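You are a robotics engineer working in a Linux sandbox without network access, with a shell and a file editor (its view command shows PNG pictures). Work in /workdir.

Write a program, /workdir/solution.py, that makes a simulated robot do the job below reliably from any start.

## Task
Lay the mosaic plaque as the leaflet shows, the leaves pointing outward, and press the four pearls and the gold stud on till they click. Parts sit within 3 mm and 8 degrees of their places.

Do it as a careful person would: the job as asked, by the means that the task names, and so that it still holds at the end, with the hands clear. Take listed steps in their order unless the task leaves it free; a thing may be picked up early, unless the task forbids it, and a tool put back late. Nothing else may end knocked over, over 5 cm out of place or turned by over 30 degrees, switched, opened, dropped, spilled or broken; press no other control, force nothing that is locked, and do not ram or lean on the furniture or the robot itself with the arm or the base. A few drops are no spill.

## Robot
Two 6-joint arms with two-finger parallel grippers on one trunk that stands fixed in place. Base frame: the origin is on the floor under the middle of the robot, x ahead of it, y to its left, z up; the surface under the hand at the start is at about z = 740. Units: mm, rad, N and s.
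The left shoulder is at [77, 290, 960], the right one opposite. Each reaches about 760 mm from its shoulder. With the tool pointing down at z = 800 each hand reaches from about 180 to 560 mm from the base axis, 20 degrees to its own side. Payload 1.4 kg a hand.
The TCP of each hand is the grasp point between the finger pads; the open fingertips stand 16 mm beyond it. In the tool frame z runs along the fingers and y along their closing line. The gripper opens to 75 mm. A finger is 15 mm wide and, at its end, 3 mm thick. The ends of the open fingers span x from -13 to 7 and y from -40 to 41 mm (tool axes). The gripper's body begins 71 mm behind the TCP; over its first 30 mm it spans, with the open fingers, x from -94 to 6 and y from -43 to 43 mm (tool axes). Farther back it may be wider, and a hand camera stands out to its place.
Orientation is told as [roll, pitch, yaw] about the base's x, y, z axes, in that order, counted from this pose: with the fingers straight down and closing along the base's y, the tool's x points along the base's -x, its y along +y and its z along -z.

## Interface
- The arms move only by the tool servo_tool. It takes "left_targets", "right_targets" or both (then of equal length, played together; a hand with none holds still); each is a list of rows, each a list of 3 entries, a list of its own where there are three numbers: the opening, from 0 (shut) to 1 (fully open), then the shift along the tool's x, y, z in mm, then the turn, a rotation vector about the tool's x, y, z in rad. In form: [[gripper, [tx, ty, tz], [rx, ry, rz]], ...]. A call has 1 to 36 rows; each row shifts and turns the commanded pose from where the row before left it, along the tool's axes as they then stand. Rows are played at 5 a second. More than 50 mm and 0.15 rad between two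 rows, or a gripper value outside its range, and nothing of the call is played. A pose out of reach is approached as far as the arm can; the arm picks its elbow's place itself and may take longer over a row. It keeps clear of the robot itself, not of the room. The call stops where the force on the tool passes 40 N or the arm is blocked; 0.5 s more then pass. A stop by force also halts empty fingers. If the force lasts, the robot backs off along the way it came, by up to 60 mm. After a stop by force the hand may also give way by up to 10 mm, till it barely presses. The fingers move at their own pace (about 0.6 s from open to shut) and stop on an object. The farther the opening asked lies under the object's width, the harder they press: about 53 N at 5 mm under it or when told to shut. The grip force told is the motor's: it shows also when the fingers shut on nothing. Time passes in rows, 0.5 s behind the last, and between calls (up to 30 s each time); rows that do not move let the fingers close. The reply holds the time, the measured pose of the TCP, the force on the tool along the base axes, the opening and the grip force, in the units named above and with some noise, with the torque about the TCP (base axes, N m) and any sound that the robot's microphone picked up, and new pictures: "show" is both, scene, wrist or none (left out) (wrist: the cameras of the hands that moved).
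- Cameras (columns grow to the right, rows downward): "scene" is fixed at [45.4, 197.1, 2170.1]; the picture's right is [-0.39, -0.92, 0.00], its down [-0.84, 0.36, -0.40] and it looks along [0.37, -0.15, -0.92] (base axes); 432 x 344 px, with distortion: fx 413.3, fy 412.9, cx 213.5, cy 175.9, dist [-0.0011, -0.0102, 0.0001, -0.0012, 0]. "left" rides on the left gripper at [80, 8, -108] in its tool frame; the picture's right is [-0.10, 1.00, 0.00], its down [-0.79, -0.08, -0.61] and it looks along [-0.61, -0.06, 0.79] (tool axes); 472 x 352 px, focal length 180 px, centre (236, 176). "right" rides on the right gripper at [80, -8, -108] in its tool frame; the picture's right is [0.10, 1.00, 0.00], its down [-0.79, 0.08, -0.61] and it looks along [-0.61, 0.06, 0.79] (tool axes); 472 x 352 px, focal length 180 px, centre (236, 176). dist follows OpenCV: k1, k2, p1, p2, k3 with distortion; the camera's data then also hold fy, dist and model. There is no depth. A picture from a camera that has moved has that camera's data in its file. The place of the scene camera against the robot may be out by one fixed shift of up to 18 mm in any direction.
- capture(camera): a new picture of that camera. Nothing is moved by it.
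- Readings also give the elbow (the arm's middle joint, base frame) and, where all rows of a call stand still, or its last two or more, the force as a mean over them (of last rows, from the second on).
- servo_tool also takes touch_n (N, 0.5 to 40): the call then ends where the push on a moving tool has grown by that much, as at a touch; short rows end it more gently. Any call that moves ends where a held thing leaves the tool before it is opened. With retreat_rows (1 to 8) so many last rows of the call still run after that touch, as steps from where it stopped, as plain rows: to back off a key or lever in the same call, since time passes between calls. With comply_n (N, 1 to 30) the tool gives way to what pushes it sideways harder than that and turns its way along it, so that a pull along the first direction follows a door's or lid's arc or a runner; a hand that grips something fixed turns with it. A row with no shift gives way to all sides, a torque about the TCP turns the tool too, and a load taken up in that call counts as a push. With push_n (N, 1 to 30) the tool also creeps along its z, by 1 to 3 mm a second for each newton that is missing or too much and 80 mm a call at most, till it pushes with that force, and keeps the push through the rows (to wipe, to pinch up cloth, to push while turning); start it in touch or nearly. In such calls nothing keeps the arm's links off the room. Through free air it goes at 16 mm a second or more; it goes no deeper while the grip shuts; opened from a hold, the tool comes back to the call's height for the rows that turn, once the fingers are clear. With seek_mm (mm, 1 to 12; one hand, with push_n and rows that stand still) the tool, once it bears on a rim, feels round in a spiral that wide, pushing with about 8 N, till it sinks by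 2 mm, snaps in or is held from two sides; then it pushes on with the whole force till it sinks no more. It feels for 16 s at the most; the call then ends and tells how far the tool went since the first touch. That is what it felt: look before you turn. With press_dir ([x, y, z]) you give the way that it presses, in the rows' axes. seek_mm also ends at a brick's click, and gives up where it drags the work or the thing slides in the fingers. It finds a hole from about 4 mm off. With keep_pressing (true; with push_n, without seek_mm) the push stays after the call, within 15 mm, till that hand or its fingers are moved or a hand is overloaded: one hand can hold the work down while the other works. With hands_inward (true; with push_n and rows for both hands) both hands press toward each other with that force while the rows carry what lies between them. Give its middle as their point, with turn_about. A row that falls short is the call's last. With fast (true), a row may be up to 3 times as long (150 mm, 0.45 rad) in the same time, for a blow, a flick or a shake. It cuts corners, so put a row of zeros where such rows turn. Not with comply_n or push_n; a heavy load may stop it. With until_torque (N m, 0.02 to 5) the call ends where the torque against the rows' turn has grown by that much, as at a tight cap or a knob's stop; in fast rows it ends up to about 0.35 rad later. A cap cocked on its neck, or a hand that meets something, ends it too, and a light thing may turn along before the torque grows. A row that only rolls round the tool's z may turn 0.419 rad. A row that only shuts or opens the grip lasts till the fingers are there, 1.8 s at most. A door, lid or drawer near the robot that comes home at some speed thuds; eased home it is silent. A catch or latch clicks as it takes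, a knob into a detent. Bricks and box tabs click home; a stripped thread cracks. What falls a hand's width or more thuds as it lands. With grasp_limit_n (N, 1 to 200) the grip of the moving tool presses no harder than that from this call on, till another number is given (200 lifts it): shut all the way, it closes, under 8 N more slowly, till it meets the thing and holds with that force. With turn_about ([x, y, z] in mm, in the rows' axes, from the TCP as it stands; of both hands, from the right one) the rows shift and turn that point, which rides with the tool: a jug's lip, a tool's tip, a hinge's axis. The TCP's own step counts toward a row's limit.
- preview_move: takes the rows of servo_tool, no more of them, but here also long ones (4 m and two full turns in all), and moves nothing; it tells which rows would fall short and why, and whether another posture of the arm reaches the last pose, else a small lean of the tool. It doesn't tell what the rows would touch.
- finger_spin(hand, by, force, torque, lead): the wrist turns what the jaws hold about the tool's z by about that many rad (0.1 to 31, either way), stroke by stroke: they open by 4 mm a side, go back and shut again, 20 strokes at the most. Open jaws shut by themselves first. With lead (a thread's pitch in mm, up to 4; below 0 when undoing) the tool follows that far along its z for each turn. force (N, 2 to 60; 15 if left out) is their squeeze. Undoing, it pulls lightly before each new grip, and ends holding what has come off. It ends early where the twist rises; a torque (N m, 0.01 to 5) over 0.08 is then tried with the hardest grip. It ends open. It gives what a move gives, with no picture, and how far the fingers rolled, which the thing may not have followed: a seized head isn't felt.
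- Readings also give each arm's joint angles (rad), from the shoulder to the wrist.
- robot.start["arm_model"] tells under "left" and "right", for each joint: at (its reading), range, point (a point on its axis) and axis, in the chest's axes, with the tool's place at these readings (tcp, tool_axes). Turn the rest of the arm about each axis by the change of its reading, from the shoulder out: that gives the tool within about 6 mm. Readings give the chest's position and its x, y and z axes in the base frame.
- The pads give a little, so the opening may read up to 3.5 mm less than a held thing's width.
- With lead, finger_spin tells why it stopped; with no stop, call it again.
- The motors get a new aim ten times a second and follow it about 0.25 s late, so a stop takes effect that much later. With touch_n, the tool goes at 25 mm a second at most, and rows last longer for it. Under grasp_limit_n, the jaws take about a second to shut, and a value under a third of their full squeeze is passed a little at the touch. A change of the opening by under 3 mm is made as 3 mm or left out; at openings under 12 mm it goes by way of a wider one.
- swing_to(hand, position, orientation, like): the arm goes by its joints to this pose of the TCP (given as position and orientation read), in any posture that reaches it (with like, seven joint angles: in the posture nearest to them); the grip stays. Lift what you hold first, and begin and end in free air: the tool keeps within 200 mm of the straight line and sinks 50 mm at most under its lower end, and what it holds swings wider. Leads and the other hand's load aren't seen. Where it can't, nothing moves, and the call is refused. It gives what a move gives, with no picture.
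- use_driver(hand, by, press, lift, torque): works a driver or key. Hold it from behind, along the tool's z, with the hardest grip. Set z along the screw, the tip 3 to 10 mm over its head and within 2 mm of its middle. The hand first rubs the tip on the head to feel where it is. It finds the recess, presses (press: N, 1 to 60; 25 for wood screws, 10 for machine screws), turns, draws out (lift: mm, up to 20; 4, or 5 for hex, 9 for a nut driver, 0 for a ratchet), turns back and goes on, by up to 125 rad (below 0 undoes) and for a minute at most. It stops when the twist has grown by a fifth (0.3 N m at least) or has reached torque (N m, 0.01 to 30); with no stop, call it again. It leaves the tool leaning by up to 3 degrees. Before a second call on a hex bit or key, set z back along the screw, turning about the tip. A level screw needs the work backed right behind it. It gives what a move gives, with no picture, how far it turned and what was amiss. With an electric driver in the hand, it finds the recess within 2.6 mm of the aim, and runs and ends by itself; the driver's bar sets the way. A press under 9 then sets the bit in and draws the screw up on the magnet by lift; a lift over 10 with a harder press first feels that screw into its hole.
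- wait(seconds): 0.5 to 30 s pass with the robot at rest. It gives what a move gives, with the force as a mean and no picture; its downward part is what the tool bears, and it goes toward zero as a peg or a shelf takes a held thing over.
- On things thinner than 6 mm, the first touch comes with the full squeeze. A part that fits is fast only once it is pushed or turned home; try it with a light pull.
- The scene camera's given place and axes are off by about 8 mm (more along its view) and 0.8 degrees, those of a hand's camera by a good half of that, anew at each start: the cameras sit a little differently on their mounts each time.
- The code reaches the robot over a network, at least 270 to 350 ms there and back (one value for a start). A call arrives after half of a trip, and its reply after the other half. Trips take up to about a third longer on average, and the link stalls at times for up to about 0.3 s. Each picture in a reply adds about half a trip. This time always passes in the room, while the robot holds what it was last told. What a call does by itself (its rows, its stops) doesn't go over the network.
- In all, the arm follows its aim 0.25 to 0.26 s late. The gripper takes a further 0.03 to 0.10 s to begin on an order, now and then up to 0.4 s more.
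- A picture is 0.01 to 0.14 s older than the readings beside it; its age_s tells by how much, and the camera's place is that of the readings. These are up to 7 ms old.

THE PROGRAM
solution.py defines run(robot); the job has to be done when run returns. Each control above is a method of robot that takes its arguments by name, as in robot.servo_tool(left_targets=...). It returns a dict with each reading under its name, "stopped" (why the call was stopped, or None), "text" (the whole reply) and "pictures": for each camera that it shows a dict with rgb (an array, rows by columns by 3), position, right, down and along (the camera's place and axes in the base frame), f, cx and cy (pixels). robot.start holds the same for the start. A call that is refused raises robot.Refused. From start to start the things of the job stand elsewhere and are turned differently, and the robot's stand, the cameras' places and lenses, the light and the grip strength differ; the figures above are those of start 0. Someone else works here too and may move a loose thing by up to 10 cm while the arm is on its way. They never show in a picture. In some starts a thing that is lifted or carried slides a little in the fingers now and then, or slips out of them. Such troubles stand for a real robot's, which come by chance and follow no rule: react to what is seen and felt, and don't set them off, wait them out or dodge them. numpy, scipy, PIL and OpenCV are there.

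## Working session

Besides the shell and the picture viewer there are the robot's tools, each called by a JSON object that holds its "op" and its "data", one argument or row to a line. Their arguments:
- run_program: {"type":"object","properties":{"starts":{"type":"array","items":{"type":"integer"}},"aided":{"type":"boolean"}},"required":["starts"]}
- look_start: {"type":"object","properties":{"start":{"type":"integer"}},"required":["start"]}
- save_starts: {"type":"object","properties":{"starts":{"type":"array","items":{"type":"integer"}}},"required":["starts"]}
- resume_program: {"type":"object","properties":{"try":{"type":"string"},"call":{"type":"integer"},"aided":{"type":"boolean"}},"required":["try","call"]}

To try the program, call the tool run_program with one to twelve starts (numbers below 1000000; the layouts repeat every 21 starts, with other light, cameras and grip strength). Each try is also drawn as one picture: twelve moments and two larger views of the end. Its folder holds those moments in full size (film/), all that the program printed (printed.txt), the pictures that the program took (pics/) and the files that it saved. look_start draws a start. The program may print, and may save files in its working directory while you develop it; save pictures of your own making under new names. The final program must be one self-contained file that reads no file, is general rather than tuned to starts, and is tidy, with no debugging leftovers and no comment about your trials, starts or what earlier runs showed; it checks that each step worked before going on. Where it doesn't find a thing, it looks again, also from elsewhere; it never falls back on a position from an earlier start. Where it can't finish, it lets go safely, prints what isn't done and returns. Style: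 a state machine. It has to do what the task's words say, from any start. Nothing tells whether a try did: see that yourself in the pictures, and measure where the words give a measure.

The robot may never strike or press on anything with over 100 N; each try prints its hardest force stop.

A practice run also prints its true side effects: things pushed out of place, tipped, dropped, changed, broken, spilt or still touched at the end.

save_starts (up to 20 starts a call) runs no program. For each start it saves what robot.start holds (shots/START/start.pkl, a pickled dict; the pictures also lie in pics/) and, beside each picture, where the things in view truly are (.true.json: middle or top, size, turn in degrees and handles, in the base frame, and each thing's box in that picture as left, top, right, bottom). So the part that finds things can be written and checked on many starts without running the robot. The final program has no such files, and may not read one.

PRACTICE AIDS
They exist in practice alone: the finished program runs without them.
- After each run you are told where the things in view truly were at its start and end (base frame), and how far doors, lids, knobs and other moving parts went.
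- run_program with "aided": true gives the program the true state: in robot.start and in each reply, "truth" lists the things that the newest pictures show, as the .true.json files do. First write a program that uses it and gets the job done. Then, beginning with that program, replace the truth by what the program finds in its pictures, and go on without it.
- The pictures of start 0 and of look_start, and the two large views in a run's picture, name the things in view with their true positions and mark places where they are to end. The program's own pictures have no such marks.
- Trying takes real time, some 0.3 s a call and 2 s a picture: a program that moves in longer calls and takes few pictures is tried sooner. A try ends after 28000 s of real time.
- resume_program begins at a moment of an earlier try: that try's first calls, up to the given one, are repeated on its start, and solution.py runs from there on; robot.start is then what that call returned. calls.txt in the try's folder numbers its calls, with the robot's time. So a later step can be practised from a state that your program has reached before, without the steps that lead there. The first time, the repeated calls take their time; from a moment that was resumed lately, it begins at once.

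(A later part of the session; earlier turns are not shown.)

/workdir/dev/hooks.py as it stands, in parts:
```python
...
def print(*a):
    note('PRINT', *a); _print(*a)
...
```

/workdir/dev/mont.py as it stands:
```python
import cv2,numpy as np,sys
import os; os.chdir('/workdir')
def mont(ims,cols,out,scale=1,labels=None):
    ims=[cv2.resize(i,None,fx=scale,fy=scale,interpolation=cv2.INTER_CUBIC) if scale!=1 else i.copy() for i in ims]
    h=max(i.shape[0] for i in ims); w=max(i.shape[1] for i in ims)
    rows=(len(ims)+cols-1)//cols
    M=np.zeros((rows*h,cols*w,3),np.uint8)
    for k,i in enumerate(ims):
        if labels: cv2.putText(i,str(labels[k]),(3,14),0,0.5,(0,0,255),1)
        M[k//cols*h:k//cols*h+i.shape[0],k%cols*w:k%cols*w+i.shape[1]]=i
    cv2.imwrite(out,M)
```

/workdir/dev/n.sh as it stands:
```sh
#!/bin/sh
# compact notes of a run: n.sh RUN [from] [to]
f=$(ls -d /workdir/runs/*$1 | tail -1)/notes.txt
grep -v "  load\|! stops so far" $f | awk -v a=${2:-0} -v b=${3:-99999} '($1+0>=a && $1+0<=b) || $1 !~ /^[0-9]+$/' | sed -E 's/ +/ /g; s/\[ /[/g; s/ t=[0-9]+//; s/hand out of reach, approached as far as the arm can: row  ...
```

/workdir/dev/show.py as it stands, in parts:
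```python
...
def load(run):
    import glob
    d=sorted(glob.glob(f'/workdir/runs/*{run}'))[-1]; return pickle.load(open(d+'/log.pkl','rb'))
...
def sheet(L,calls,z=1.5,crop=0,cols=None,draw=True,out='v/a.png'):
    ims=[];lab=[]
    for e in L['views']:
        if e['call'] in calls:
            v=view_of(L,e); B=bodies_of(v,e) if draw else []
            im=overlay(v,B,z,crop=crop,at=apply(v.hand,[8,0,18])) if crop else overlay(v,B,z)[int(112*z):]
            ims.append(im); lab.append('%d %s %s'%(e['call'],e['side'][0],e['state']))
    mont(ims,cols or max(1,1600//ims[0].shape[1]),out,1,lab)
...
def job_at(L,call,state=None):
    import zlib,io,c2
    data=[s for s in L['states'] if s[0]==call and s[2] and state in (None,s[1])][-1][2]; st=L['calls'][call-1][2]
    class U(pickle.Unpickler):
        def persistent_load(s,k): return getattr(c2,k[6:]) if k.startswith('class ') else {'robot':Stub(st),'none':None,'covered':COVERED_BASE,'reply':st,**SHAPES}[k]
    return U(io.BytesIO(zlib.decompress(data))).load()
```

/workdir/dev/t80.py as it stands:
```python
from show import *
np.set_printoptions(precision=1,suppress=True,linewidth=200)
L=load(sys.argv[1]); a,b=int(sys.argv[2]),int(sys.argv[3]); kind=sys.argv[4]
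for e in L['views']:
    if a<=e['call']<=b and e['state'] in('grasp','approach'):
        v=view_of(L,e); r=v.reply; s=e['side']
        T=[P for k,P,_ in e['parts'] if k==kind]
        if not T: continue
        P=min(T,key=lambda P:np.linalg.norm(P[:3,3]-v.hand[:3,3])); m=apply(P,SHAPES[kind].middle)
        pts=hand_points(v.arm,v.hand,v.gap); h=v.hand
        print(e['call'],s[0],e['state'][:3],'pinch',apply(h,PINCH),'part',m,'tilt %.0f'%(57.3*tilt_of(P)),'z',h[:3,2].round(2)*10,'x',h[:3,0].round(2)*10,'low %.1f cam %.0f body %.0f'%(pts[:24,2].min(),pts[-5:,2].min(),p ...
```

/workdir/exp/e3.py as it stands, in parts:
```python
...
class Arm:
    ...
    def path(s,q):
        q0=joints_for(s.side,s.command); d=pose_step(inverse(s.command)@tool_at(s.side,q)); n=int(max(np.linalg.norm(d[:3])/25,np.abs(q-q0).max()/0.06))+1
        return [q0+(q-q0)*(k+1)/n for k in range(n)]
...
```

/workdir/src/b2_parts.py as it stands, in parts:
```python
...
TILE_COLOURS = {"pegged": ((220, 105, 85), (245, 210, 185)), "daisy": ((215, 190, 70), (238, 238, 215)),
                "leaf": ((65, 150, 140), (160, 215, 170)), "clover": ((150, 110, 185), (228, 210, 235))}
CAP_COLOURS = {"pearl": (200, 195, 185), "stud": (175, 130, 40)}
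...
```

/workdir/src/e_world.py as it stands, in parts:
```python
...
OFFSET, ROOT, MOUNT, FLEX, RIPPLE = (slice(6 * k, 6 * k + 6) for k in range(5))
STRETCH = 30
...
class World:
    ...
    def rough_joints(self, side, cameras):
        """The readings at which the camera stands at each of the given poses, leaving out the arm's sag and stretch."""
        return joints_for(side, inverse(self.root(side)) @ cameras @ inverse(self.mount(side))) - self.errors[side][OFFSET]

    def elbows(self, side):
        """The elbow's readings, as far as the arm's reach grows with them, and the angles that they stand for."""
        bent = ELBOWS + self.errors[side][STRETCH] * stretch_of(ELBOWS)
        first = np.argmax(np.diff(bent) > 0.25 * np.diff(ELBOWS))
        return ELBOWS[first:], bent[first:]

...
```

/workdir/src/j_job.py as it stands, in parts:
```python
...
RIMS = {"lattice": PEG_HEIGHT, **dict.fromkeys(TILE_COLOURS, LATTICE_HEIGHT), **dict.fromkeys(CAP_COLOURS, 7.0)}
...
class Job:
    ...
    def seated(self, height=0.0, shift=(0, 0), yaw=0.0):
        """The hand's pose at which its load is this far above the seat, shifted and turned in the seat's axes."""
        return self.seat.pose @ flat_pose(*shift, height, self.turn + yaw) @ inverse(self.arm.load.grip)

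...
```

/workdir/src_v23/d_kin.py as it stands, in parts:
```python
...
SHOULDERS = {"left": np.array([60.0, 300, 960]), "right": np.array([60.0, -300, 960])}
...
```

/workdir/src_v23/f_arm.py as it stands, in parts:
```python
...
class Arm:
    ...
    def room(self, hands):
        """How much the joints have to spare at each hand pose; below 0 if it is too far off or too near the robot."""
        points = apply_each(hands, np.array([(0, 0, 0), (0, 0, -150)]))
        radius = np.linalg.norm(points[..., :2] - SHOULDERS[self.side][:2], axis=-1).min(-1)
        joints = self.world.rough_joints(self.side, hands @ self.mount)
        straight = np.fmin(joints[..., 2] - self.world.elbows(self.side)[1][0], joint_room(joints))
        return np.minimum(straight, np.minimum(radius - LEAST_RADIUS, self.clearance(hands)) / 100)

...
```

View /workdir/v/a.png

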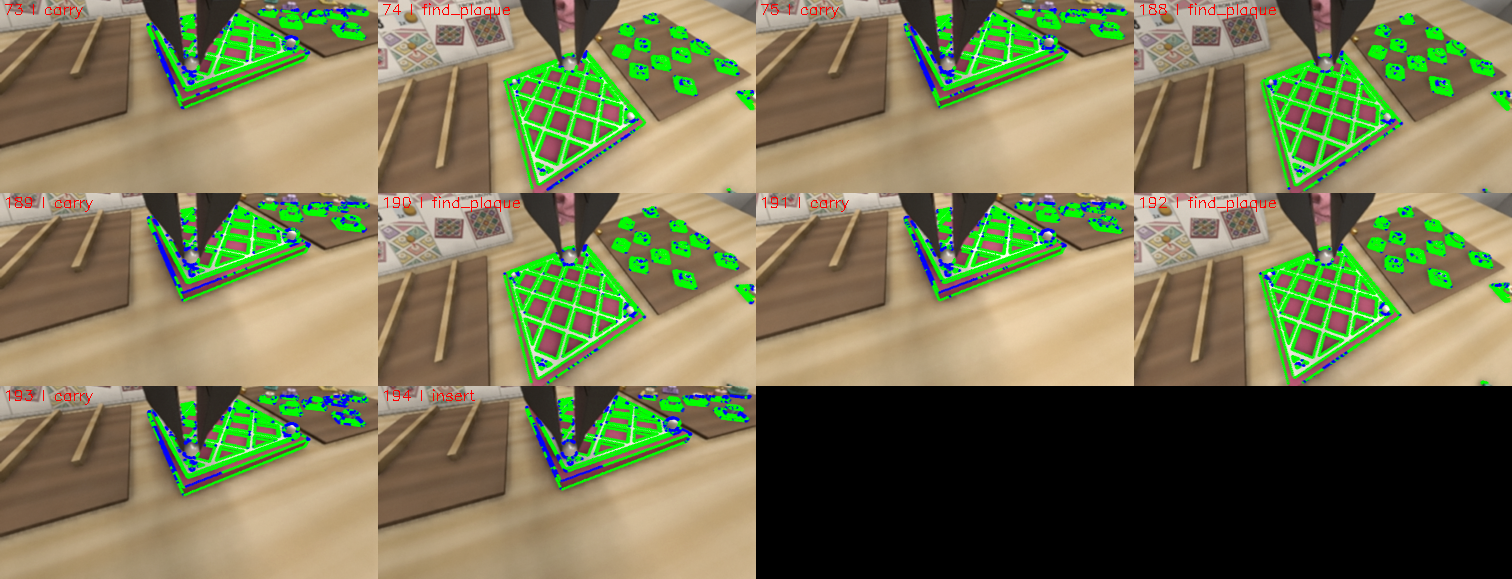

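```bash
cd /workdir; for s in 25 29 36 38 40 54 24; do echo "== $s"; W=900 dev/n.sh 025_start$s 0 $([ $s = 24 ] && echo 215 || echo 999) | sed -E 's/ \{[0-9]+ sits[^}]*\}//g' | grep -E "PRINT|lower 2" | grep -v "plaque is laid" | cut -c1-600; done
```

```text
== 25
99 daisy: approa>99 grasp>100 carry>102 insert>103 {104 lower 0 [-0.3 -2.6 3.7 0. ]} {106 PRINT insert: the right arm does not reach [470. 100. 795.]} recove>106 carry>108 insert>109 {112 lower 0 [-1.2 -1.3 3.9 0.2]} {116 lower 1 [0.6 -0.1 -0.4 0.6]} releas>116
134 leaf: approa<135 grasp<137 carry<139 insert<141 {142 lower 0 [-1.2 0.1 3.2 -0.2]} {146 lower 1 [-0.1 -2.1 2.5 0.7]} {149 lower 2 [0.2 0.1 2.7 -0.9]} {152 lower 3 [2.1 -0.1 -1.7 -0. ]} releas<152
170 leaf: approa<171 grasp<172 carry<174 insert<176 {179 lower 0 [1.6 -1.7 3.1 -0. ]} {183 lower 1 [1.6 1.1 3.3 0.8]} {186 lower 2 [-0.5 -0.5 -1.2 -0.7]} releas<186
202 clover: approa>202 grasp>203 carry>205 insert>207 {208 lower 0 [-0.5 -0.9 3.9 -0.1]} {211 lower 1 [-1.1 -2.2 4. 0.6]} {215 lower 2 [0.7 0.5 -0.4 -0.9]} releas>215
== 29
65 pearl: approa<65 grasp<66 {69 PRINT grasp: the fingers do not get down beside the pearl} recove<69
79 pearl: approa<79 {80 PRINT approach: the pearl is not where it was} recove<80
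115 pearl: approa>116 {117 PRINT approach: the pearl is not where it was} recove>117
172 daisy: approa>173 grasp>174 carry>176 {177 ! right (row 11: joint 4 at its end (1 is at the shoulder); short by 7.0 mm and 0.052 rad)} {177 PRINT carry: the right arm stopped: out of reach} recove>177 carry>179 {180 ! right (row 7: joint 4 at its end (1 is at the shoulder); short by 7.0 mm and 0.052 rad)} {180 PRINT carry: the right arm stopped: out of reach} recove>180 carry>181 set_do>181
191 leaf: approa>192 grasp>193 carry>195 insert>196 {197 lower 0 [1.4 -1.5 3.8 -0.1]} {199 PRINT insert: the right arm does not reach [465. 189. 787.]} recove>199 carry>201 insert>202 {204 lower 0 [1.8 -2.3 3.7 -0.1]} {208 lower 1 [5.9 -1.7 10.3 1.1]} {212 lower 2 [2.5 -1.2 9.7 -0.8]} {216 lower 3 [10.7 -3.9 35.3 -0.6]} {220 lower 4 [9. -7.7 37.8 -0.6]} {221 PRINT insert: the leaf does not go in} recove>221 carry>223 set_do>223
234 leaf: approa>235 grasp>236 carry>238 insert>240 {243 lower 0 [2.6 -1.6 4.5 -0.1]} {247 lower 1 [1.7 -1.4 3.4 0.6]} {251 lower 2 [3.5 -2.6 5.9 -0.9]} {255 lower 3 [2.1 -2.9 6. -0.5]} {259 lower 4 [0.9 2.5 5.9 0.2]} {260 PRINT insert: the leaf does not go in} recove>260 carry>262 set_do>262
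== 36
44 pearl: approa<44 grasp<45 carry<48 insert<49 {51 lower 0 [0.2 0.2 1. -0. ]} press<51 {56 PRINT press: the pearl did not click on} recove<56 carry<58 set_do<58
130 daisy: approa>130 grasp>131 carry>133 insert>134 {135 lower 0 [-0.7 -1.3 4. -0.1]} {138 lower 1 [-0.3 -2.1 4.4 0.8]} {141 lower 2 [-0.7 -1. 4.2 -0.8]} {144 lower 3 [1. -0.4 -0.9 0. ]} releas>144
170 leaf: approa<170 grasp<171 {173 PRINT grasp: the grasp missed the leaf} recove<173
== 38
110 daisy: approa>110 {111 PRINT approach: the daisy is not where it was} recove>111
172 clover: approa<173 grasp<175 carry<177 insert<178 {179 lower 0 [0.9 1.1 4.2 -0.1]} {182 lower 1 [0.8 1.1 4.4 0.7]} {185 lower 2 [2.4 2. 3.8 -0.8]} {188 lower 3 [0.6 0.4 4.1 -0. ]} {191 lower 4 [1.9 1.2 4.4 -0.2]} {192 PRINT insert: the clover does not go in} recove<192 carry<194 set_do<194
== 40
68 pearl: approa<68 {69 PRINT approach: the pearl is not where it was} recove<69
126 daisy: approa<127 grasp<129 carry<131 insert<132 {133 lower 0 [-1.3 0.5 3.7 0. ]} {136 lower 1 [-0.8 -0.5 3.5 0.8]} {139 lower 2 [-1.1 -2.6 3.8 -1.2]} {142 lower 3 [0.7 -0.6 -0.5 -0.1]} releas<142
144 daisy: approa<144 grasp<145 {147 PRINT grasp: the leaf has gone out of sight} recove<147
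== 54
216 stud: approa>216 grasp>217 {220 PRINT grasp: the fingers do not get down beside the stud} recove>220
== 24
131 leaf: approa<132 grasp<133 carry<135 insert<137 {138 lower 0 [0.2 -0.1 2.3 -0.2]} {142 lower 1 [1.7 0. 4.4 0.8]} {145 lower 2 [-0. -0.6 -0.3 -0.7]} releas<145
163 leaf: approa>164 grasp>165 {167 PRINT grasp: the grasp missed the leaf} recove>167
175 leaf: approa<176 grasp<178 carry<180 insert<181 {182 lower 0 [-0.2 -1.8 3.4 0.2]} {185 lower 1 [-0.2 -2.5 2.9 1.1]} {188 lower 2 [0.2 -2. 3. -0.8]} {191 lower 3 [0.8 0.4 -1.3 0.1]} releas<191
```

```bash
cd /workdir; cat src/d_kin.py src/e_world.py; cat dev/c2.py | head -30
```

```text
# ---------------------------------------------------------------------------
# The arms' geometry; joints run from the shoulder's turn to the wrist's roll
# ---------------------------------------------------------------------------

JOINT_AXES = np.array([(0, 0, 1.0), (0, 1, 0), (0, 1, 0), (0, 1, 0), (0, 0, 1), (1, 0, 0)])
LINKS = np.array([(20, 0, 0.0), (0, 0, 264), (245, 0, 60), (74, 0, 0), (0, 0, 0), (166.3, 0, -44)])
LINK_MASSES = np.array([0, 1.3, 1.2, 0.45, 0.4, 0.6])
TOOL_AXES = np.array([(0, 0, 1.0), (0, 1, 0), (-1, 0, 0)])
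JOINT_LOW = np.array([-2.5, -1.535, -1.535, -1.535, -1.535, -2.059])
JOINT_HIGH = np.array([2.5, 2.059, 1.483, 1.535, 1.535, 2.059])
SHOULDERS = {"left": np.array([60.0, 300, 960]), "right": np.array([60.0, -300, 960])}


def arm_chain(side, joints):
    """The tool's pose, the joints' places followed by the tool's, and the joints' axes."""
    turn, points, axes = np.eye(3), [SHOULDERS[side]], []
    for angle, axis, link in zip(joints, JOINT_AXES, LINKS):
        turn = turn @ rotation(axis * angle)
        axes.append(turn @ axis)
        points.append(points[-1] + turn @ link)
    return pose(points[-1], turn @ TOOL_AXES), np.array(points), np.array(axes)


def tool_at(side, joints):
    return arm_chain(side, joints)[0]


def joints_for(side, tools):
    """The joint angles for one tool pose or many; the elbow is NaN where the arm is too short."""
    axes = tools[..., :3, :3] @ TOOL_AXES.T
    wrist = tools[..., :3, 3] - axes @ LINKS[5] - SHOULDERS[side]
    turn = np.arctan2(wrist[..., 1], wrist[..., 0])
    ahead = np.stack([np.cos(turn), np.sin(turn), 0 * turn], -1)
    across = np.cross(UP, ahead)
    pointing = axes[..., 0]
    swing = np.arcsin(np.clip(np.sum(pointing * across, -1), -1, 1))
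    pitch = np.arctan2(-pointing[..., 2], np.sum(pointing * ahead, -1))
    hinge = ahead * np.sin(pitch)[..., None] + UP * np.cos(pitch)[..., None]
    roll = np.arctan2(np.sum(hinge * axes[..., 1], -1), np.sum(hinge * axes[..., 2], -1))
    span = np.hypot(wrist[..., 0], wrist[..., 1]) - LINKS[0, 0] + 1j * wrist[..., 2] - LINKS[3, 0] * np.exp(-1j * pitch)
    upper, fore = LINKS[1:3, 0] + 1j * LINKS[1:3, 2]
    cosine = (np.abs(span) ** 2 - abs(upper) ** 2 - abs(fore) ** 2) / (2 * abs(upper * fore))
    elbow = np.arccos(np.where(np.abs(cosine) <= 1, cosine, np.nan)) - np.angle(upper / fore)
    lift = np.angle((upper + fore * np.exp(-1j * elbow)) * np.conj(span))
    return np.stack([turn, lift, elbow, pitch - lift - elbow, swing, roll], -1)


def joint_room(joints):
    """The least angle left to any joint's limit; -1 if out of reach."""
    return np.nan_to_num(np.minimum(joints - JOINT_LOW, JOINT_HIGH - joints).min(-1), nan=-1.0)


def leaning(lean, heading):
    """Tool axes with level jaws, the fingers leaning forward from straight down along the heading."""
    return rotation(UP * heading) @ rotation((0, -lean, 0)) @ DOWN_AXES


def read_tool(reply, side):
    return pose(reply[side + "_position"], Rotation.from_euler("xyz", reply[side + "_orientation"]).as_matrix() @ DOWN_AXES)


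# ---------------------------------------------------------------------------
# One Kalman filter for the errors of both arms and the poses of all things
# ---------------------------------------------------------------------------

MOUNTS = {"left": step_pose((79.89, 7.85, -108.07, -0.4965, -0.5472, 1.6016)),
          "right": step_pose((79.85, -7.75, -107.66, -0.533, -0.4836, 1.4153))}
OFFSET, ROOT, MOUNT, FLEX, RIPPLE = (slice(6 * k, 6 * k + 6) for k in range(5))
STRETCH = 30
ARM_SPREAD = np.array([0.05] * 6 + [22, 22, 15, 0.02, 0.02, 1e-6] + [4, 4, 5, 0.008, 0.008, 0.008]
                      + [1e-6, 0.0004, 0.001, 0.005, 0.015, 1e-6] + [0.0008, 0.0008, 0.0012, 0.002, 0.002, 0.002] + [0.07])
USUAL_FLEX = np.array([0, 0.0006, 0.0006, 0.008, 0.025, 0])
# A nearly stretched arm falls short of its readings: the elbow stays more bent, the hand keeps its direction.
FOLDING = np.array([0, -0.49, 1, -0.51, 0, 0])
ELBOWS = np.linspace(-1.12, 1.6, 273)


def stretch_of(elbow):
    return np.exp(np.minimum((-1 - elbow) / 0.115, 1.1))


def gravity_torques(side, joints):
    tool, points, axes = arm_chain(side, joints)
    middles = np.r_[(points[:5] + points[1:6]) / 2, [apply(tool, (-40, 0, -95))]]
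    return np.array([9.81e-3 * np.cross(UP, LINK_MASSES[j:] @ (middles[j:] - points[j])) @ axes[j] for j in range(6)])


class Thing:
    """A part whose pose the filter follows."""

    def __init__(self, kind, place, span=None):
        self.kind, self.pose, self.span = kind, place, span
        self.shape = SHAPES[kind]
        self.placed = self.levelled = False
        self.trust, self.last_view = 1, None

    @property
    def position(self):
        return self.pose[:3, 3]

    @property
    def lying(self):
        return self.kind in CAP_RADII and abs(self.pose[2, 2]) < 0.6


class World:
    """Tells where a hand's camera truly is at given joint readings, and where the things are."""

    def __init__(self):
        size = len(ARM_SPREAD)
        self.spans = {"left": np.arange(size), "right": size + np.arange(size)}
        self.errors = {side: np.zeros(size) for side in self.spans}
        self.covariance = np.diag(np.tile(ARM_SPREAD, 2) ** 2)
        self.last_joints = {side: np.zeros(6) for side in self.spans}
        self.things = []
        for side, errors in self.errors.items():
            errors[FLEX], errors[STRETCH] = USUAL_FLEX, 0.04
            # In the middle of its reach a hand is about where it is read; there the left one defines the filter's frame.
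            tool = pose(SHOULDERS[side] + (380, 0, -100), leaning(0, 0))
            rows = self.sensitivity(side, joints_for(side, tool), tool)[:3]
            rows = np.r_[rows, np.eye(2 * size)[self.spans[side][:1]]]
            spread = np.array((0.1, 0.1, 6, 1e-4) if side == "left" else (12, 12, 6, 0.05))
            self.correct(rows, np.diag(1 / spread ** 2), np.zeros(4))

    def add(self, kind, place, spread):
        thing = Thing(kind, place, len(self.covariance) + np.arange(6))
        self.covariance = np.pad(self.covariance, (0, 6))
        self.things.append(thing)
        self.loosen([thing], spread)
        return thing

    def remove(self, thing):
        self.things.remove(thing)
        self.covariance = np.delete(np.delete(self.covariance, thing.span, 0), thing.span, 1)
        for other in self.things:
            other.span = other.span - 6 * (other.span > thing.span)

    def find(self, kind):
        return next((thing for thing in self.things if thing.kind == kind), None)

    def height_doubt(self, thing):
        up = thing.pose[2, :3]
        return np.sqrt(up @ self.covariance[np.ix_(thing.span[:3], thing.span[:3])] @ up)

    def loosen(self, things, spread):
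        """Allow for the things having moved together by about this much, in the first one's axes."""
        span = np.concatenate([thing.span for thing in things])
        shared = np.concatenate([twist_map(inverse(thing.pose) @ things[0].pose) for thing in things]) * spread
        self.covariance[np.ix_(span, span)] += shared @ shared.T

    def tie(self, thing, carrier, offset, spread):
        """Take in that the thing sits on its carrier at the given offset."""
        rows = np.zeros((6, len(self.covariance)))
        rows[:, thing.span], rows[:, carrier.span] = np.eye(6), -twist_map(inverse(offset))
        information = np.diag(1 / np.square(spread))
        self.correct(rows, information, information @ pose_step(inverse(thing.pose) @ carrier.pose @ offset))

    def root(self, side):
        shoulder = pose(SHOULDERS[side])
        return shoulder @ step_pose(self.errors[side][ROOT]) @ inverse(shoulder)

    def mount(self, side):
        return MOUNTS[side] @ step_pose(self.errors[side][MOUNT])

    def joint_errors(self, side, joints):
        errors = self.errors[side]
        return (errors[OFFSET] + errors[RIPPLE] + errors[FLEX] * gravity_torques(side, joints + errors[OFFSET])
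                + errors[STRETCH] * stretch_of(joints[2]) * FOLDING)

    def camera(self, side, joints):
        return self.root(side) @ tool_at(side, joints + self.joint_errors(side, joints)) @ self.mount(side)

    def rough_joints(self, side, cameras):
        """The readings at which the camera stands at each of the given poses, leaving out the arm's sag and stretch."""
        return joints_for(side, inverse(self.root(side)) @ cameras @ inverse(self.mount(side))) - self.errors[side][OFFSET]

    def elbows(self, side):
        """The elbow's readings, as far as the arm's reach grows with them, and the angles that they stand for."""
        bent = ELBOWS + self.errors[side][STRETCH] * stretch_of(ELBOWS)
        first = np.argmax(np.diff(bent) > 0.25 * np.diff(ELBOWS))
        return ELBOWS[first:], bent[first:]

    def joints(self, side, camera):
        joints = rough = self.rough_joints(side, camera)
        readings, bent = self.elbows(side)
        for _ in range(2):
            stretch = self.errors[side][STRETCH] * stretch_of(joints[2]) * FOLDING
            wanted = rough + self.errors[side][OFFSET] - self.joint_errors(side, joints) + stretch
            joints = wanted + (np.interp(wanted[2], bent, readings) - wanted[2]) * FOLDING
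        return joints

    def arrive(self, side, joints):
        """The small errors that vary with posture are forgotten as the arm moves on."""
        kept = 0.93 * np.exp(-np.linalg.norm(joints - self.last_joints[side]) / 0.25)
        self.last_joints[side] = joints
        span = self.spans[side][RIPPLE]
        self.errors[side][RIPPLE] *= kept
        self.covariance[span] *= kept
        self.covariance[:, span] *= kept
        self.covariance[span, span] += (1 - kept ** 2) * ARM_SPREAD[RIPPLE] ** 2
        self.covariance[self.spans[side], self.spans[side]] += (0.004 * ARM_SPREAD) ** 2
        stretch = self.spans[side][STRETCH]
        self.covariance[stretch, stretch] += (1 - kept) * (0.003 + 0.15 * abs(self.errors[side][STRETCH])) ** 2

    def sensitivity(self, side, joints, place, thing=None):
        """How a thing at this place seems to move, in its own axes, with each of the filter's errors."""
        _, points, axes = arm_chain(side, joints + self.joint_errors(side, joints))
        turns = np.c_[np.cross(points[:6], axes), axes].T
        twists = np.c_[turns, twist_map(pose(SHOULDERS[side])), twist_map(self.camera(side, joints)),
                       turns * gravity_torques(side, joints + self.errors[side][OFFSET]), turns,
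                       turns @ FOLDING * stretch_of(joints[2])]
        result = np.zeros((6, len(self.covariance)))
        result[:, self.spans[side]] = -twist_map(inverse(place)) @ twists
        if thing:
            result[:, thing.span] = np.eye(6)
        return result

    def doubt(self, side, joints, place, thing=None):
        """The covariance of a thing's pose as seen from a hand's camera."""
        rows = self.sensitivity(side, joints, place, thing)
        return rows @ self.covariance @ rows.T

    def correct(self, rows, information, pull):
        """Take in a measurement of rows @ errors, given by its information matrix and vector."""
        cross = self.covariance @ rows.T
        gain = cross @ np.linalg.inv(np.eye(len(rows)) + information @ rows @ cross)
        self.covariance -= gain @ information @ cross.T
        self.covariance = (self.covariance + self.covariance.T) / 2
        self.shift(gain @ pull)

    def shift(self, change):
        for side, span in self.spans.items():
            self.errors[side] += change[span]
        for thing in self.things:
            thing.pose = thing.pose @ step_pose(change[thing.span])

    def observe(self, side, joints, thing, fit, noise):
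        """Take in a fit made with the camera where the filter has it; noise covers the fit's bias."""
        seen = inverse(self.camera(side, joints)) @ fit.pose
        soften = np.linalg.inv(np.eye(6) + fit.information @ noise)
        information, pull = soften @ fit.information, soften @ fit.pull
        change = np.zeros(len(self.covariance))
        for last in (False, False, True):
            rows = self.sensitivity(side, joints, thing.pose, thing)
            rest = pose_step(inverse(thing.pose) @ self.camera(side, joints) @ seen) + rows @ change
            self.shift(-change)
            if last:
                return self.correct(rows, information, information @ rest + pull)
            cross = self.covariance @ rows.T
            change = cross @ np.linalg.solve(np.eye(6) + information @ rows @ cross, information @ rest + pull)
            self.shift(change)

    def observe_mount(self, side, mount, spread):
        rows = np.eye(len(self.covariance))[self.spans[side][MOUNT]]
        information = np.diag(1 / np.square(spread))
        self.correct(rows, information, information @ pose_step(inverse(self.mount(side)) @ mount))

    def level(self, thing, height):
        """Take in that the thing stands flat, or a cap lies on its side or its dome, on ground of the given height."""
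        axes = thing.pose[:3, :3]
        rows = np.zeros((3, len(self.covariance)))
        rows[2, thing.span[:3]] = axes[2]
        if thing.lying:
            rows[0, thing.span[3:]] = -axes[2, 1], axes[2, 0], 0
            rest = -axes[2, 2], 0, height + CAP_RADII[thing.kind] - thing.position[2]
        else:
            rows[:2, thing.span[3:]] = axes[:2]
            rest = *np.cross(axes[:, 2] * axes[2, 2], UP)[:2], height + CAP_HEIGHT * (axes[2, 2] < 0) - thing.position[2]
        information = np.diag(1 / np.square([0.002, 0.002, 0.3]))
        self.correct(rows, information, information @ rest)
import os
os.environ['OMP_NUM_THREADS']='1';os.environ['OPENBLAS_NUM_THREADS']='1'
import sys,pickle,time,glob,json
sys.path.insert(0,'/workdir/dev')
from mont import mont
from plot import plot
for f in sorted(glob.glob('/workdir/src/*.py'),key=lambda f:f.replace('b2_','b_z')): exec(compile(open(f).read(),f,'exec'))
np.set_printoptions(precision=2,suppress=True,linewidth=200)
class Stub:
    def __init__(s,start): s.start=start
def overlay(v,bodies,z=3,active=None,crop=None,at=None):
    im=cv2.resize(v.rgb[:,:,::-1].clip(0,255).astype(np.uint8),None,fx=z,fy=z,interpolation=cv2.INTER_CUBIC)
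    m=match_edges(v,bodies,active or len(bodies),1,1.5,3000) if bodies else None
    if m is not None:
        for p,g,o in zip(m['pixels'],m['good'],m['offset']):
            cv2.circle(im,tuple(np.round(((p+.5)*z-.5)*4).astype(int)),3,(0,255,0) if g and abs(o)<.7 else (255,0,0),-1,cv2.LINE_AA,2)
    if crop:
        c=v.project(bodies[0][1][:3,3]+[0,0,6] if at is None else at)*z; im=cv2.getRectSubPix(im,(crop,crop),tuple(np.clip(c,0,np.array(im.shape[1::-1])-1)))
    return cv2.rotate(im,cv2.ROTATE_180)
def true_things(start):
    out={}
    for f in glob.glob(f'/workdir/shots/{start%21}/pics/*.true.json'):
        for t in json.load(open(f))['things']: out[(t['name'],tuple(t['centre']))]=t
    return list(out.values())
```

```bash
cd /workdir/dev; cat > t81.py <<'E'
from show import *
import glob,re
rows=[]
for d in sorted(glob.glob('/workdir/runs/02[345]_*')+glob.glob('/workdir/runs/02[6-9]_*')):
    if not os.path.exists(d+'/log.pkl'): continue
    L=pickle.load(open(d+'/log.pkl','rb')); S=L['states']
    for i,s in enumerate(S):
        if s[1]=='insert':
            try: j=job_at(L,s[0],'insert')
            except Exception as e: continue
            end=S[i+1][0]
            lows=[n for n in L['notes'] if ' lower ' in n and s[0]<int(n.split()[0])<=end]
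            h=j.seated(RIMS[j.kind]); a=j.arm
            J=a.world.rough_joints(a.side,(h@a.mount)[None])[0]
            rows.append((d.split('/')[-1],s[0],j.kind,a.side[0],a.room(h[None])[0],np.degrees(np.arccos(-h[2,2])),h[2,1],len(lows),S[i+1][1],J,a.load.skew,np.linalg.norm(h[:2,3]-SHOULDERS[a.side][:2]),a.load.score))
pickle.dump(rows,open('/tmp/ins.pkl','wb'))
T=[r for r in rows if r[2] in TILE_COLOURS]
def tab(name,f,edges):
    print(name,' '.join('[%g..%g] n%d mean%.2f fail%d'%(a,b,len(x),np.mean([r[7] for r in x]),sum(r[8]=='recover' for r in x)) for a,b in zip(edges,edges[1:]) for x in [[r for r in T if a<=f(r)<b]] if x))
tab('room',lambda r:r[4],[-1,.05,.1,.15,.2,.3,.4,2]); tab('lean',lambda r:r[5],[0,10,20,28,35,60]); tab('radius',lambda r:r[11],[0,400,450,500,550,600,800]); tab('ytilt',lambda r:abs(r[6]),[0,.02,.04,.08,1]); tab('score',lambda r:r[12],[0,.5,.6,.7,.8,1.1])
for k in TILE_COLOURS: print(k,np.mean([r[7] for r in T if r[2]==k]).round(2),end='; ')
for k in 'lr': print(k,np.mean([r[7] for r in T if r[3]==k]).round(2),end='; ')
print()
for r in T:
    if r[7]>3 or r[8]=='recover': print(r[0],r[1],r[2],r[3],'room %.2f lean %.0f y %.2f n %d'%r[4:8],r[8],r[9].round(2),'r %.0f score %.2f'%r[11:13])
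E
python3 t81.py
```

```text
room [0.05..0.1] n2 mean3.00 fail0 [0.1..0.15] n2 mean1.00 fail0 [0.15..0.2] n9 mean2.00 fail1 [0.2..0.3] n41 mean1.49 fail4 [0.3..0.4] n36 mean1.33 fail2 [0.4..2] n155 mean1.32 fail1
lean [0..10] n60 mean1.22 fail0 [10..20] n58 mean1.22 fail0 [20..28] n40 mean1.52 fail1 [28..35] n51 mean1.45 fail4 [35..60] n36 mean1.69 fail3
radius [0..400] n23 mean1.61 fail1 [400..450] n33 mean1.55 fail1 [450..500] n53 mean1.25 fail0 [500..550] n57 mean1.19 fail0 [550..600] n58 mean1.41 fail3 [600..800] n21 mean1.71 fail3
ytilt [0..0.02] n233 mean1.39 fail7 [0.02..0.04] n11 mean1.27 fail1 [0.04..0.08] n1 mean1.00 fail0
score [0..0.5] n10 mean1.00 fail1 [0.5..0.6] n45 mean1.69 fail3 [0.6..0.7] n80 mean1.45 fail3 [0.7..0.8] n84 mean1.29 fail1 [0.8..1.1] n26 mean1.15 fail0
pegged 1.15; daisy 1.26; leaf 1.65; clover 1.31; l 1.47; r 1.35; 
023_start22 105 daisy r room 0.35 lean 30 y 0.02 n 1 recover [ 0.81  1.09 -0.59  0.56 -0.19  0.41] r 572 score 0.46
023_start22 144 leaf r room 0.18 lean 41 y -0.01 n 4 release [ 0.74  1.27 -0.9   0.62 -0.49  0.67] r 612 score 0.61
023_start22 161 leaf r room 0.06 lean 41 y -0.00 n 4 release [ 0.68  1.3  -0.95  0.65  0.51 -0.68] r 614 score 0.57
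023_start28 103 daisy r room 0.36 lean 29 y 0.01 n 5 recover [ 0.83  0.62  0.29  0.26 -0.17  0.48] r 436 score 0.52
025_start24 181 leaf l room 0.80 lean 16 y 0.00 n 4 release [-0.38  0.74  0.02  0.74 -0.26  1.18] r 420 score 0.57
025_start24 220 clover l room 0.31 lean 30 y 0.00 n 4 release [-0.27  0.39  0.67  0.31  0.47 -1.  ] r 326 score 0.79
025_start25 103 daisy r room 0.26 lean 24 y 0.02 n 1 recover [ 0.8   1.22 -0.87  0.83 -0.15  0.35] r 572 score 0.64
025_start25 141 leaf l room 0.49 lean 24 y 0.00 n 4 release [-0.44  1.07 -0.57  0.7   0.16 -0.46] r 548 score 0.62
025_start29 196 leaf r room 0.25 lean 44 y -0.01 n 1 recover [ 0.83  1.3  -0.9   0.52  0.4  -0.47] r 636 score 0.58
025_start29 202 leaf r room 0.24 lean 45 y 0.00 n 5 recover [ 0.82  1.29 -0.89  0.52  0.44 -0.49] r 634 score 0.60
025_start29 240 leaf r room 0.19 lean 44 y -0.01 n 5 recover [ 0.83  1.3  -0.92  0.53  0.41 -0.47] r 637 score 0.57
025_start32 121 daisy r room 0.30 lean 23 y 0.01 n 4 release [ 0.76  0.99 -0.44  0.51 -0.04  0.2 ] r 560 score 0.68
025_start32 187 leaf r room 0.79 lean 37 y -0.02 n 4 release [ 0.85  0.55  0.46 -0.15 -0.19  0.3 ] r 467 score 0.55
025_start34 102 daisy l room 0.95 lean 30 y 0.00 n 4 release [-0.28  0.57  0.38  0.13 -0.24  0.3 ] r 424 score 0.78
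025_start36 134 leaf r room 0.29 lean 24 y 0.01 n 4 release [ 0.57  1.19 -0.81  0.88 -0.25  0.65] r 563 score 0.75
025_start38 178 clover l room 0.21 lean 30 y 0.01 n 5 recover [-0.82  0.44  0.6   0.03  0.15 -0.26] r 391 score 0.69
025_start40 132 daisy l room 0.72 lean 24 y -0.01 n 4 release [-0.34  0.51  0.46  0.18 -0.03  0.13] r 392 score 0.70
025_start43 177 clover r room 0.52 lean 31 y 0.00 n 1 recover [ 0.55  1.07 -0.53  0.46  0.1  -0.14] r 579 score 0.73
```

```bash
cd /workdir/dev; cat > t82.py <<'E'
from show import *
rows=pickle.load(open('/tmp/ins.pkl','rb'))
for nm,K in (('tiles',TILE_COLOURS),('caps',CAP_COLOURS),('lat',['lattice'])):
    T=[r for r in rows if r[2] in K]; edges=[-1.2,-.95,-.85,-.75,-.6,-.3,0,.3,.55,2]
    print(nm,' '.join('[%g..%g] n%d m%.1f f%d'%(a,b,len(x),np.mean([r[7] for r in x]),sum(r[8]=='recover' for r in x)) for a,b in zip(edges,edges[1:]) for x in [[r for r in T if a<=r[9][2]<b]] if x))
L=load('025_start29')
for s in L['states']:
    if s[2] and 150<s[0]<270:
        j=job_at(L,s[0],s[1]); print(s[0],s[1],j.world.errors['right'][STRETCH].round(3),j.world.elbows('right')[1][0].round(2),j.world.errors['right'][OFFSET])
for c in range(195,223):
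    n,kw,r=L['calls'][c-1]; print(c,len(kw['right_targets']),np.array(r['right_position']),np.array(r['right_joint angles'])[[0,1,3,4,5,6]],np.array(r['right_ft_force']),r['right_finger_gap'])
E
python3 t82.py
```

```text
tiles [-1.2..-0.95] n4 m2.0 f0 [-0.95..-0.85] n14 m1.9 f4 [-0.85..-0.75] n28 m1.2 f0 [-0.75..-0.6] n48 m1.2 f0 [-0.6..-0.3] n74 m1.3 f2 [-0.3..0] n35 m1.1 f0 [0..0.3] n22 m1.7 f1 [0.3..0.55] n16 m1.7 f0 [0.55..2] n4 m2.8 f1
caps [-1.2..-0.95] n2 m1.5 f1 [-0.95..-0.85] n4 m1.2 f0 [-0.85..-0.75] n5 m1.6 f0 [-0.75..-0.6] n19 m1.4 f1 [-0.6..-0.3] n30 m1.4 f2 [-0.3..0] n15 m1.8 f2 [0..0.3] n13 m1.2 f0 [0.3..0.55] n8 m1.4 f0 [0.55..2] n3 m1.0 f0
lat [-0.6..-0.3] n3 m1.0 f0 [-0.3..0] n11 m1.4 f0 [0..0.3] n6 m1.0 f0
153 insert 0.006 -1.1 [-0.    0.    0.   -0.01  0.01  0.01]
157 choose 0.002 -1.11 [-0.    0.    0.   -0.01  0.01  0.01]
161 insert -0.007 -1.14 [-0.    0.    0.   -0.01  0.01  0.01]
163 choose -0.004 -1.13 [-0.    0.    0.   -0.01  0.01  0.01]
170 insert -0.006 -1.14 [-0.    0.    0.   -0.01  0.01  0.01]
172 choose -0.007 -1.14 [-0.    0.    0.   -0.01  0.01  0.01]
184 choose -0.011 -1.15 [-0.    0.    0.   -0.01  0.    0.01]
184 choose -0.011 -1.15 [-0.    0.    0.   -0.01  0.    0.01]
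189 insert -0.012 -1.15 [-0.    0.    0.   -0.01  0.    0.01]
191 choose -0.012 -1.16 [-0.    0.    0.   -0.01  0.    0.01]
196 insert -0.012 -1.15 [-0.    0.    0.   -0.01  0.    0.01]
202 insert -0.006 -1.14 [-0.    0.    0.   -0.01  0.    0.01]
226 choose 0.006 -1.1 [-0.    0.    0.   -0.01  0.    0.01]
226 choose 0.006 -1.1 [-0.    0.    0.   -0.01  0.    0.01]
232 insert 0.007 -1.1 [ 0.    0.    0.   -0.01  0.01  0.01]
234 choose 0.007 -1.1 [ 0.    0.    0.   -0.01  0.01  0.01]
240 insert 0.004 -1.11 [-0.    0.    0.   -0.01  0.    0.01]
265 choose 0.025 -1.05 [-0.    0.01  0.   -0.01  0.    0.01]
265 choose 0.025 -1.05 [-0.    0.01  0.   -0.01  0.    0.01]
195 7 [ 536.5 -183.   787.7] [ 0.27  0.65  1.95 -0.21  1.7   0.13] [-0.5  0.  -1.6] 14.0
196 36 [457.6 203.1 802.7] [ 0.83  1.26  0.67  0.53  1.17 -0.46] [ 0.1 -0.2 -0.5] 14.0
197 36 [459.9 203.7 788.3] [ 0.83  1.29  0.68  0.49  1.16 -0.47] [2.2 1.6 2.8] 14.0
198 1 [459.9 203.7 788.3] [ 0.83  1.29  0.68  0.49  1.16 -0.47] [2.6 2.8 3.3] 14.0
199 15 [458.8 207.8 788.4] [ 0.76  1.29  0.77  0.33  0.85 -0.61] [ 1.2  2.6 -0.2] 14.0
200 4 [458.8 207.8 788.4] [ 0.76  1.29  0.77  0.33  0.85 -0.61] [1.1 1.3 0.1] 14.0
201 12 [457.7 207.  815.1] [ 0.76  1.24  0.76  0.4   0.85 -0.62] [ 2.7  2.  -0.6] 14.0
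202 20 [459.3 200.3 805.4] [ 0.81  1.25  0.69  0.51  1.13 -0.48] [ 0.4 -0.1 -0.1] 14.0
203 11 [457.4 200.4 794.5] [ 0.82  1.28  0.67  0.53  1.13 -0.49] [-0.9 -1.4 -0.2] 14.0
204 36 [459.9 202.6 788.3] [ 0.82  1.28  0.71  0.46  1.13 -0.48] [3.1 2.2 2.7] 14.0
205 1 [459.9 202.6 788.3] [ 0.82  1.28  0.71  0.46  1.13 -0.48] [2.1 2.9 2.8] 14.0
206 13 [456.3 199.6 791.2] [ 0.79  1.14  1.09  0.06  1.01 -0.43] [-0.9 -0.2 -0.9] 14.0
207 11 [458.1 196.4 791.9] [ 0.77  1.13  1.12  0.01  0.95 -0.45] [-2.4 -1.6  0. ] 14.0
208 36 [460.4 200.3 790. ] [ 0.76  1.16  1.1  -0.01  0.93 -0.45] [-4.  -6.1  4. ] 14.0
209 1 [460.8 200.1 790.2] [ 0.76  1.16  1.1  -0.01  0.93 -0.45] [-1.9 -2.6  3.2] 14.0
210 12 [458.3 196.5 790.4] [ 0.77  1.14  1.11  0.02  0.95 -0.45] [-5.  -4.3  1.8] 14.0
211 11 [456.9 195.1 791.7] [ 0.77  1.12  1.17 -0.04  0.95 -0.42] [-2.5 -2.7 -0.6] 14.0
212 36 [457.9 195.6 790.6] [ 0.76  1.12  1.19 -0.1   0.94 -0.39] [3.9 2.9 1.7] 14.0
213 1 [458.4 195.  790. ] [ 0.76  1.12  1.19 -0.1   0.94 -0.39] [-1.6 -2.7  5.9] 14.0
214 12 [456.4 187.9 789.9] [ 0.79  1.1   1.13  0.1   1.06 -0.47] [-0.6 -1.1 -0.1] 14.0
215 12 [458.8 189.3 789.8] [ 0.78  1.11  1.13  0.06  1.04 -0.38] [-1.5 -0.8  0.7] 14.0
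216 36 [460.1 180.9 808.3] [ 0.73  1.03  1.47 -0.51  0.93 -0.28] [-2.8 -3.6 13.9] 14.0
217 1 [460.1 180.9 808.3] [ 0.73  1.03  1.47 -0.51  0.93 -0.28] [-3.4 -1.9 13.6] 14.0
218 12 [460.4 179.6 812.6] [ 0.73  1.02  1.5  -0.56  0.93 -0.28] [-1.9 -1.6  7.4] 14.0
219 12 [461.5 178.5 811.3] [ 0.73  1.02  1.5  -0.56  0.94 -0.27] [-3.7 -1.3 11.5] 14.0
220 36 [462.6 177.7 809.1] [ 0.73  1.03  1.5  -0.56  0.94 -0.26] [-5.3 -5.2 23.6] 14.0
221 1 [462.6 177.7 809.1] [ 0.73  1.03  1.5  -0.56  0.94 -0.26] [-6.3 -4.9 22.5] 14.0
222 4 [462.7 177.7 809.1] [ 0.73  1.03  1.5  -0.56  0.94 -0.26] [-6.1 -4.4 23.1] 14.0
```

```bash
cd /workdir/dev; awk '$1>=193 && $1<=222' ../runs/025_start29/notes.txt | grep load | tr -s ' ' | tr '\n' ';'; echo; awk '$1>=237 && $1<=262' ../runs/025_start29/notes.txt | grep load | tr -s ' '| tr '\n' ';'; python3 show.py 025_start29 195:222 2.2 200
```

```text
195 load 0.58 [-0.09 0.21 -0.42 0.57 0.35 0.6 ];196 load 0.58 [-0.03 0.3 -0.41 0.66 -0.02 0.32];198 load 0.55 [ -8.24 0.54 3.82 -1.47 12.04 -12.98];199 load 0.64 [ 1.57 1.22 0.96 -7.22 14.61 -19.26];201 load 0.64 [ 1.95 0.45 -1.09 -0.16 1.21 -0.98];202 load 0.60 [ 1.65 0.3 -0.89 0.01 0.63 -1.04];203 load 0.59 [ 1.4 0.17 -0.94 -0.03 0.93 -0.81];205 load 0.54 [ 1.24 -0.57 0.82 -0.2 11.59 -1.96];206 load 0.53 [ 2.48 -0.39 0.58 -0.94 13.97 -3.77];207 load 0.36 [ 2.48 -0.39 0.58 -0.94 13.97 -3.77];209 load 0.36 [ 2.48 -0.39 0.58 -0.94 13.97 -3.77];210 load 0.48 [ 3.49 -0.55 -0.74 -0.8 14.88 -2.74];211 load 0.43 [ 3.86 -0.55 -1.08 -1.32 15.9 -3.15];213 load 0.45 [10.98 1.77 -2.06 1.99 9.25 -1.52];214 load 0.52 [12.39 2.03 3.53 -1.78 9.8 1.82];215 load 0.55 [23.18 0.98 -6.16 1.22 24.03 -0.01];217 load 0.43 [23.02 0.94 -7.07 0.66 24.77 1.47];218 load 0.42 [23.02 0.94 -7.07 0.66 24.77 1.47];219 load 0.41 [23.02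 0.94 -7.07 0.66 24.77 1.47];221 load 0.37 [23.02 0.94 -7.07 0.66 24.77 1.47];
238 load 0.63 [-0.88 0.32 -2.11 0.31 -0.23 -0.68];240 load 0.57 [-1.01 0.27 -2.04 0.37 0.23 -0.58];241 load 0.51 [-1.48 0.3 -2.35 0.31 1.59 0.18];242 load 0.63 [-1.28 0.26 -2.09 0.53 0.79 -0.14];244 load 0.52 [-2.31 0.1 -2.37 -0.16 3.28 0.61];245 load 0.60 [-1.83 0.23 -1.83 0.18 1.63 0.35];246 load 0.62 [-1.77 0.32 -1.92 0.47 1.47 0. ];248 load 0.54 [ -5.41 0.47 1.4 -1.13 13.18 -11. ];249 load 0.47 [ -1.33 -0.17 -0.95 -2.5 13.13 -10.38];250 load 0.43 [ 0.41 -0.1 -1.28 -2.35 14.17 -10.43];252 load 0.34 [ 0.41 -0.1 -1.28 -2.35 14.17 -10.43];253 load 0.51 [ 10.33 0.44 -4.28 -4.5 13.2 -11.83];254 load 0.68 [ 7.89 0.09 -4.83 -2.91 15.88 -17.6 ];256 load 0.37 [ 7.89 0.09 -4.83 -2.91 15.88 -17.6 ];257 load 0.54 [ 18.42 1.34 -5.15 -3.03 13.44 -12.92];258 load 0.52 [ 15.51 0.1 -6.5 -5.12 15.41 -19.37];260 load 0.20 [ 15.51 0.1 -6.5 -5.12 15.41 -19.37];262 load 0.88 [-0.73 0.56 -2.82 -1.18 14.46 -5.42];
```

View /workdir/v/a.png

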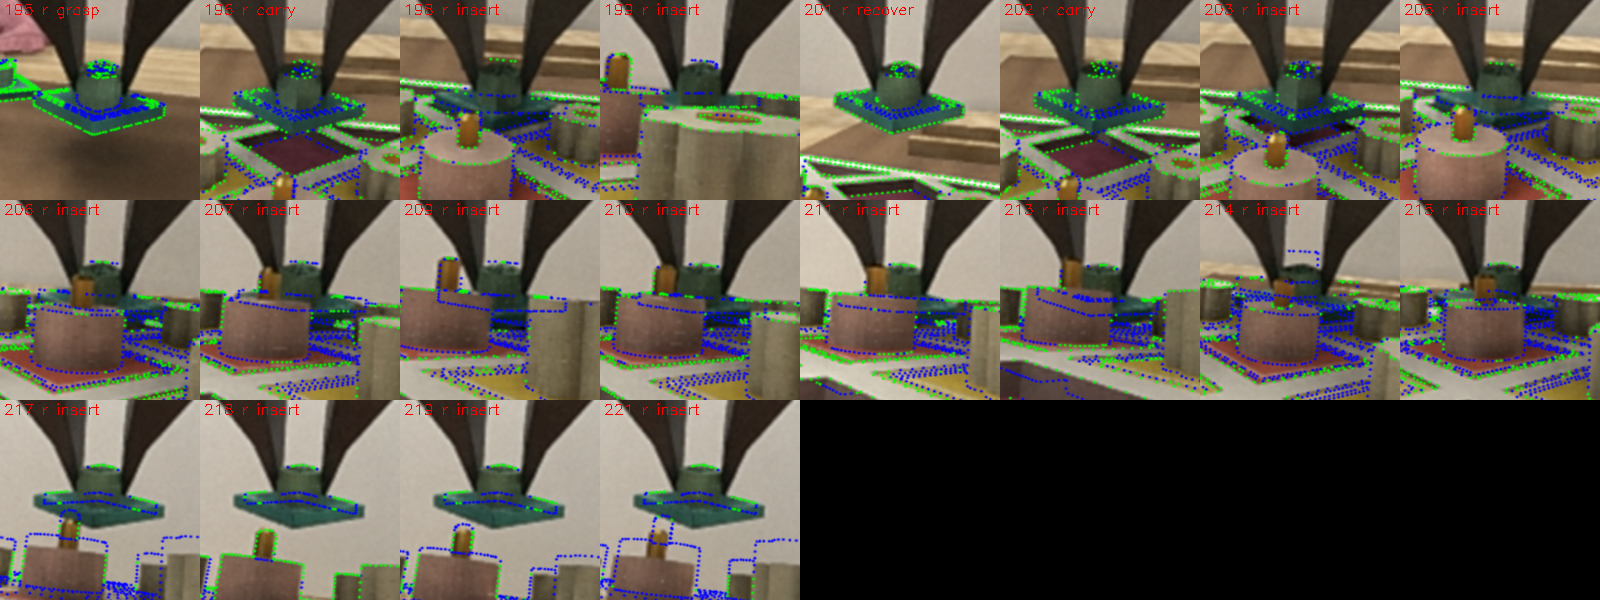

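```bash
cd /workdir/dev; python3 - <<'E'
from show import *
ims=[]
for run,calls in (('025_start24',range(164,171)),('025_start36',list(range(171,177))),('025_start36',range(48,60)),('025_start38',(177,178,180,183,186,189,192,194))):
    L=load(run); sheet(L,list(calls),2.0,190,cols=8,out='/tmp/x.png'); ims.append(cv2.imread('/tmp/x.png')[:190])
cv2.imwrite('v/a.png',np.vstack(ims))
E
python3 t80.py 025_start24 165 167 leaf;  python3 t80.py 025_start36 171 173 leaf; awk '$1>=47 && $1<=60' ../runs/025_start36/notes.txt | tr -s ' ' | cut -c1-100 | tr '\n' ';'; echo;  awk '$1>=176 && $1<=194' ../runs/025_start38/notes.txt | grep load| tr -s ' ' | cut -c1-100 | tr '\n' ';'
```

```text
165 r app pinch [ 656.2 -209.   797.5] part [ 654.2 -210.9  753.7] tilt 25 z [ 5.2 -0.  -8.5] x [-8.5  0.1 -5.2] low 791.3 cam 831 body 915 F [ 3.2 -0.3 -0.2]
166 r gra pinch [ 656.3 -209.7  759. ] part [ 654.3 -210.9  753.6] tilt 25 z [ 5.2 -0.  -8.5] x [-8.5  0.1 -5.2] low 752.7 cam 792 body 877 F [-0.8  0.5  0.6]
171 l app pinch [ 275.3 -244.5  793. ] part [ 276.  -245.5  748.2] tilt 0 z [ 1.4 -4.6 -8.8] x [-2.6  8.4 -4.8] low 786.8 cam 837 body 908 F [-0.3  2.3 -0.5]
172 l gra pinch [ 275.2 -245.7  753.6] part [ 276.  -245.6  748.2] tilt 0 z [ 1.4 -4.6 -8.8] x [-2.6  8.4 -4.8] low 747.5 cam 798 body 868 F [ 0.1  0.8 -0.2]
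48 load 0.00 [0. 0. 0. 0. 0. 0.];48 > carry l pearl t=242;49 load 0.00 [0. 0. 0. 0. 0. 0.];49 > insert l pearl t=248;50 load 0.00 [0. 0. 0. 0. 0. 0.];51 lower 0 [ 0.2 0.2 1. -0. ];51 > press l pearl t=261;56 PRINT press: the pearl did not click on;56 > recover l pearl t=274;58 load 0.00 [0. 0. 0. 0. 0. 0.];58 > carry l pearl t=279;58 > set_down l pearl t=279;59 load 0.00 [0. 0. 0. 0. 0. 0.];
177 load 0.66 [-0.36 0.12 0.77 1.19 -0.54 -0.19];178 load 0.69 [-0.49 0.24 0.71 1.51 -0.43 -1.07];180 load 0.31 [-0.49 0.24 0.71 1.51 -0.43 -1.07];181 load 0.68 [-0.62 -0.04 0.99 0.86 0.04 -0.68];183 load 0.34 [-0.62 -0.04 0.99 0.86 0.04 -0.68];184 load 0.66 [-0.72 -0.18 1.05 0.41 0.38 -0.32];186 load 0.33 [-0.72 -0.18 1.05 0.41 0.38 -0.32];187 load 0.70 [-0.74 -0.3 1.16 -0.16 0.6 -0.02];189 load 0.35 [-0.74 -0.3 1.16 -0.16 0.6 -0.02];190 load 0.62 [-0.72 -0.3 1.18 -0.34 0.46 0.1 ];192 load 0.34 [-0.72 -0.3 1.18 -0.34 0.46 0.1 ];194 load 0.69 [-0.31 0.23 0.91 1.29 -1.15 -0.18];
```

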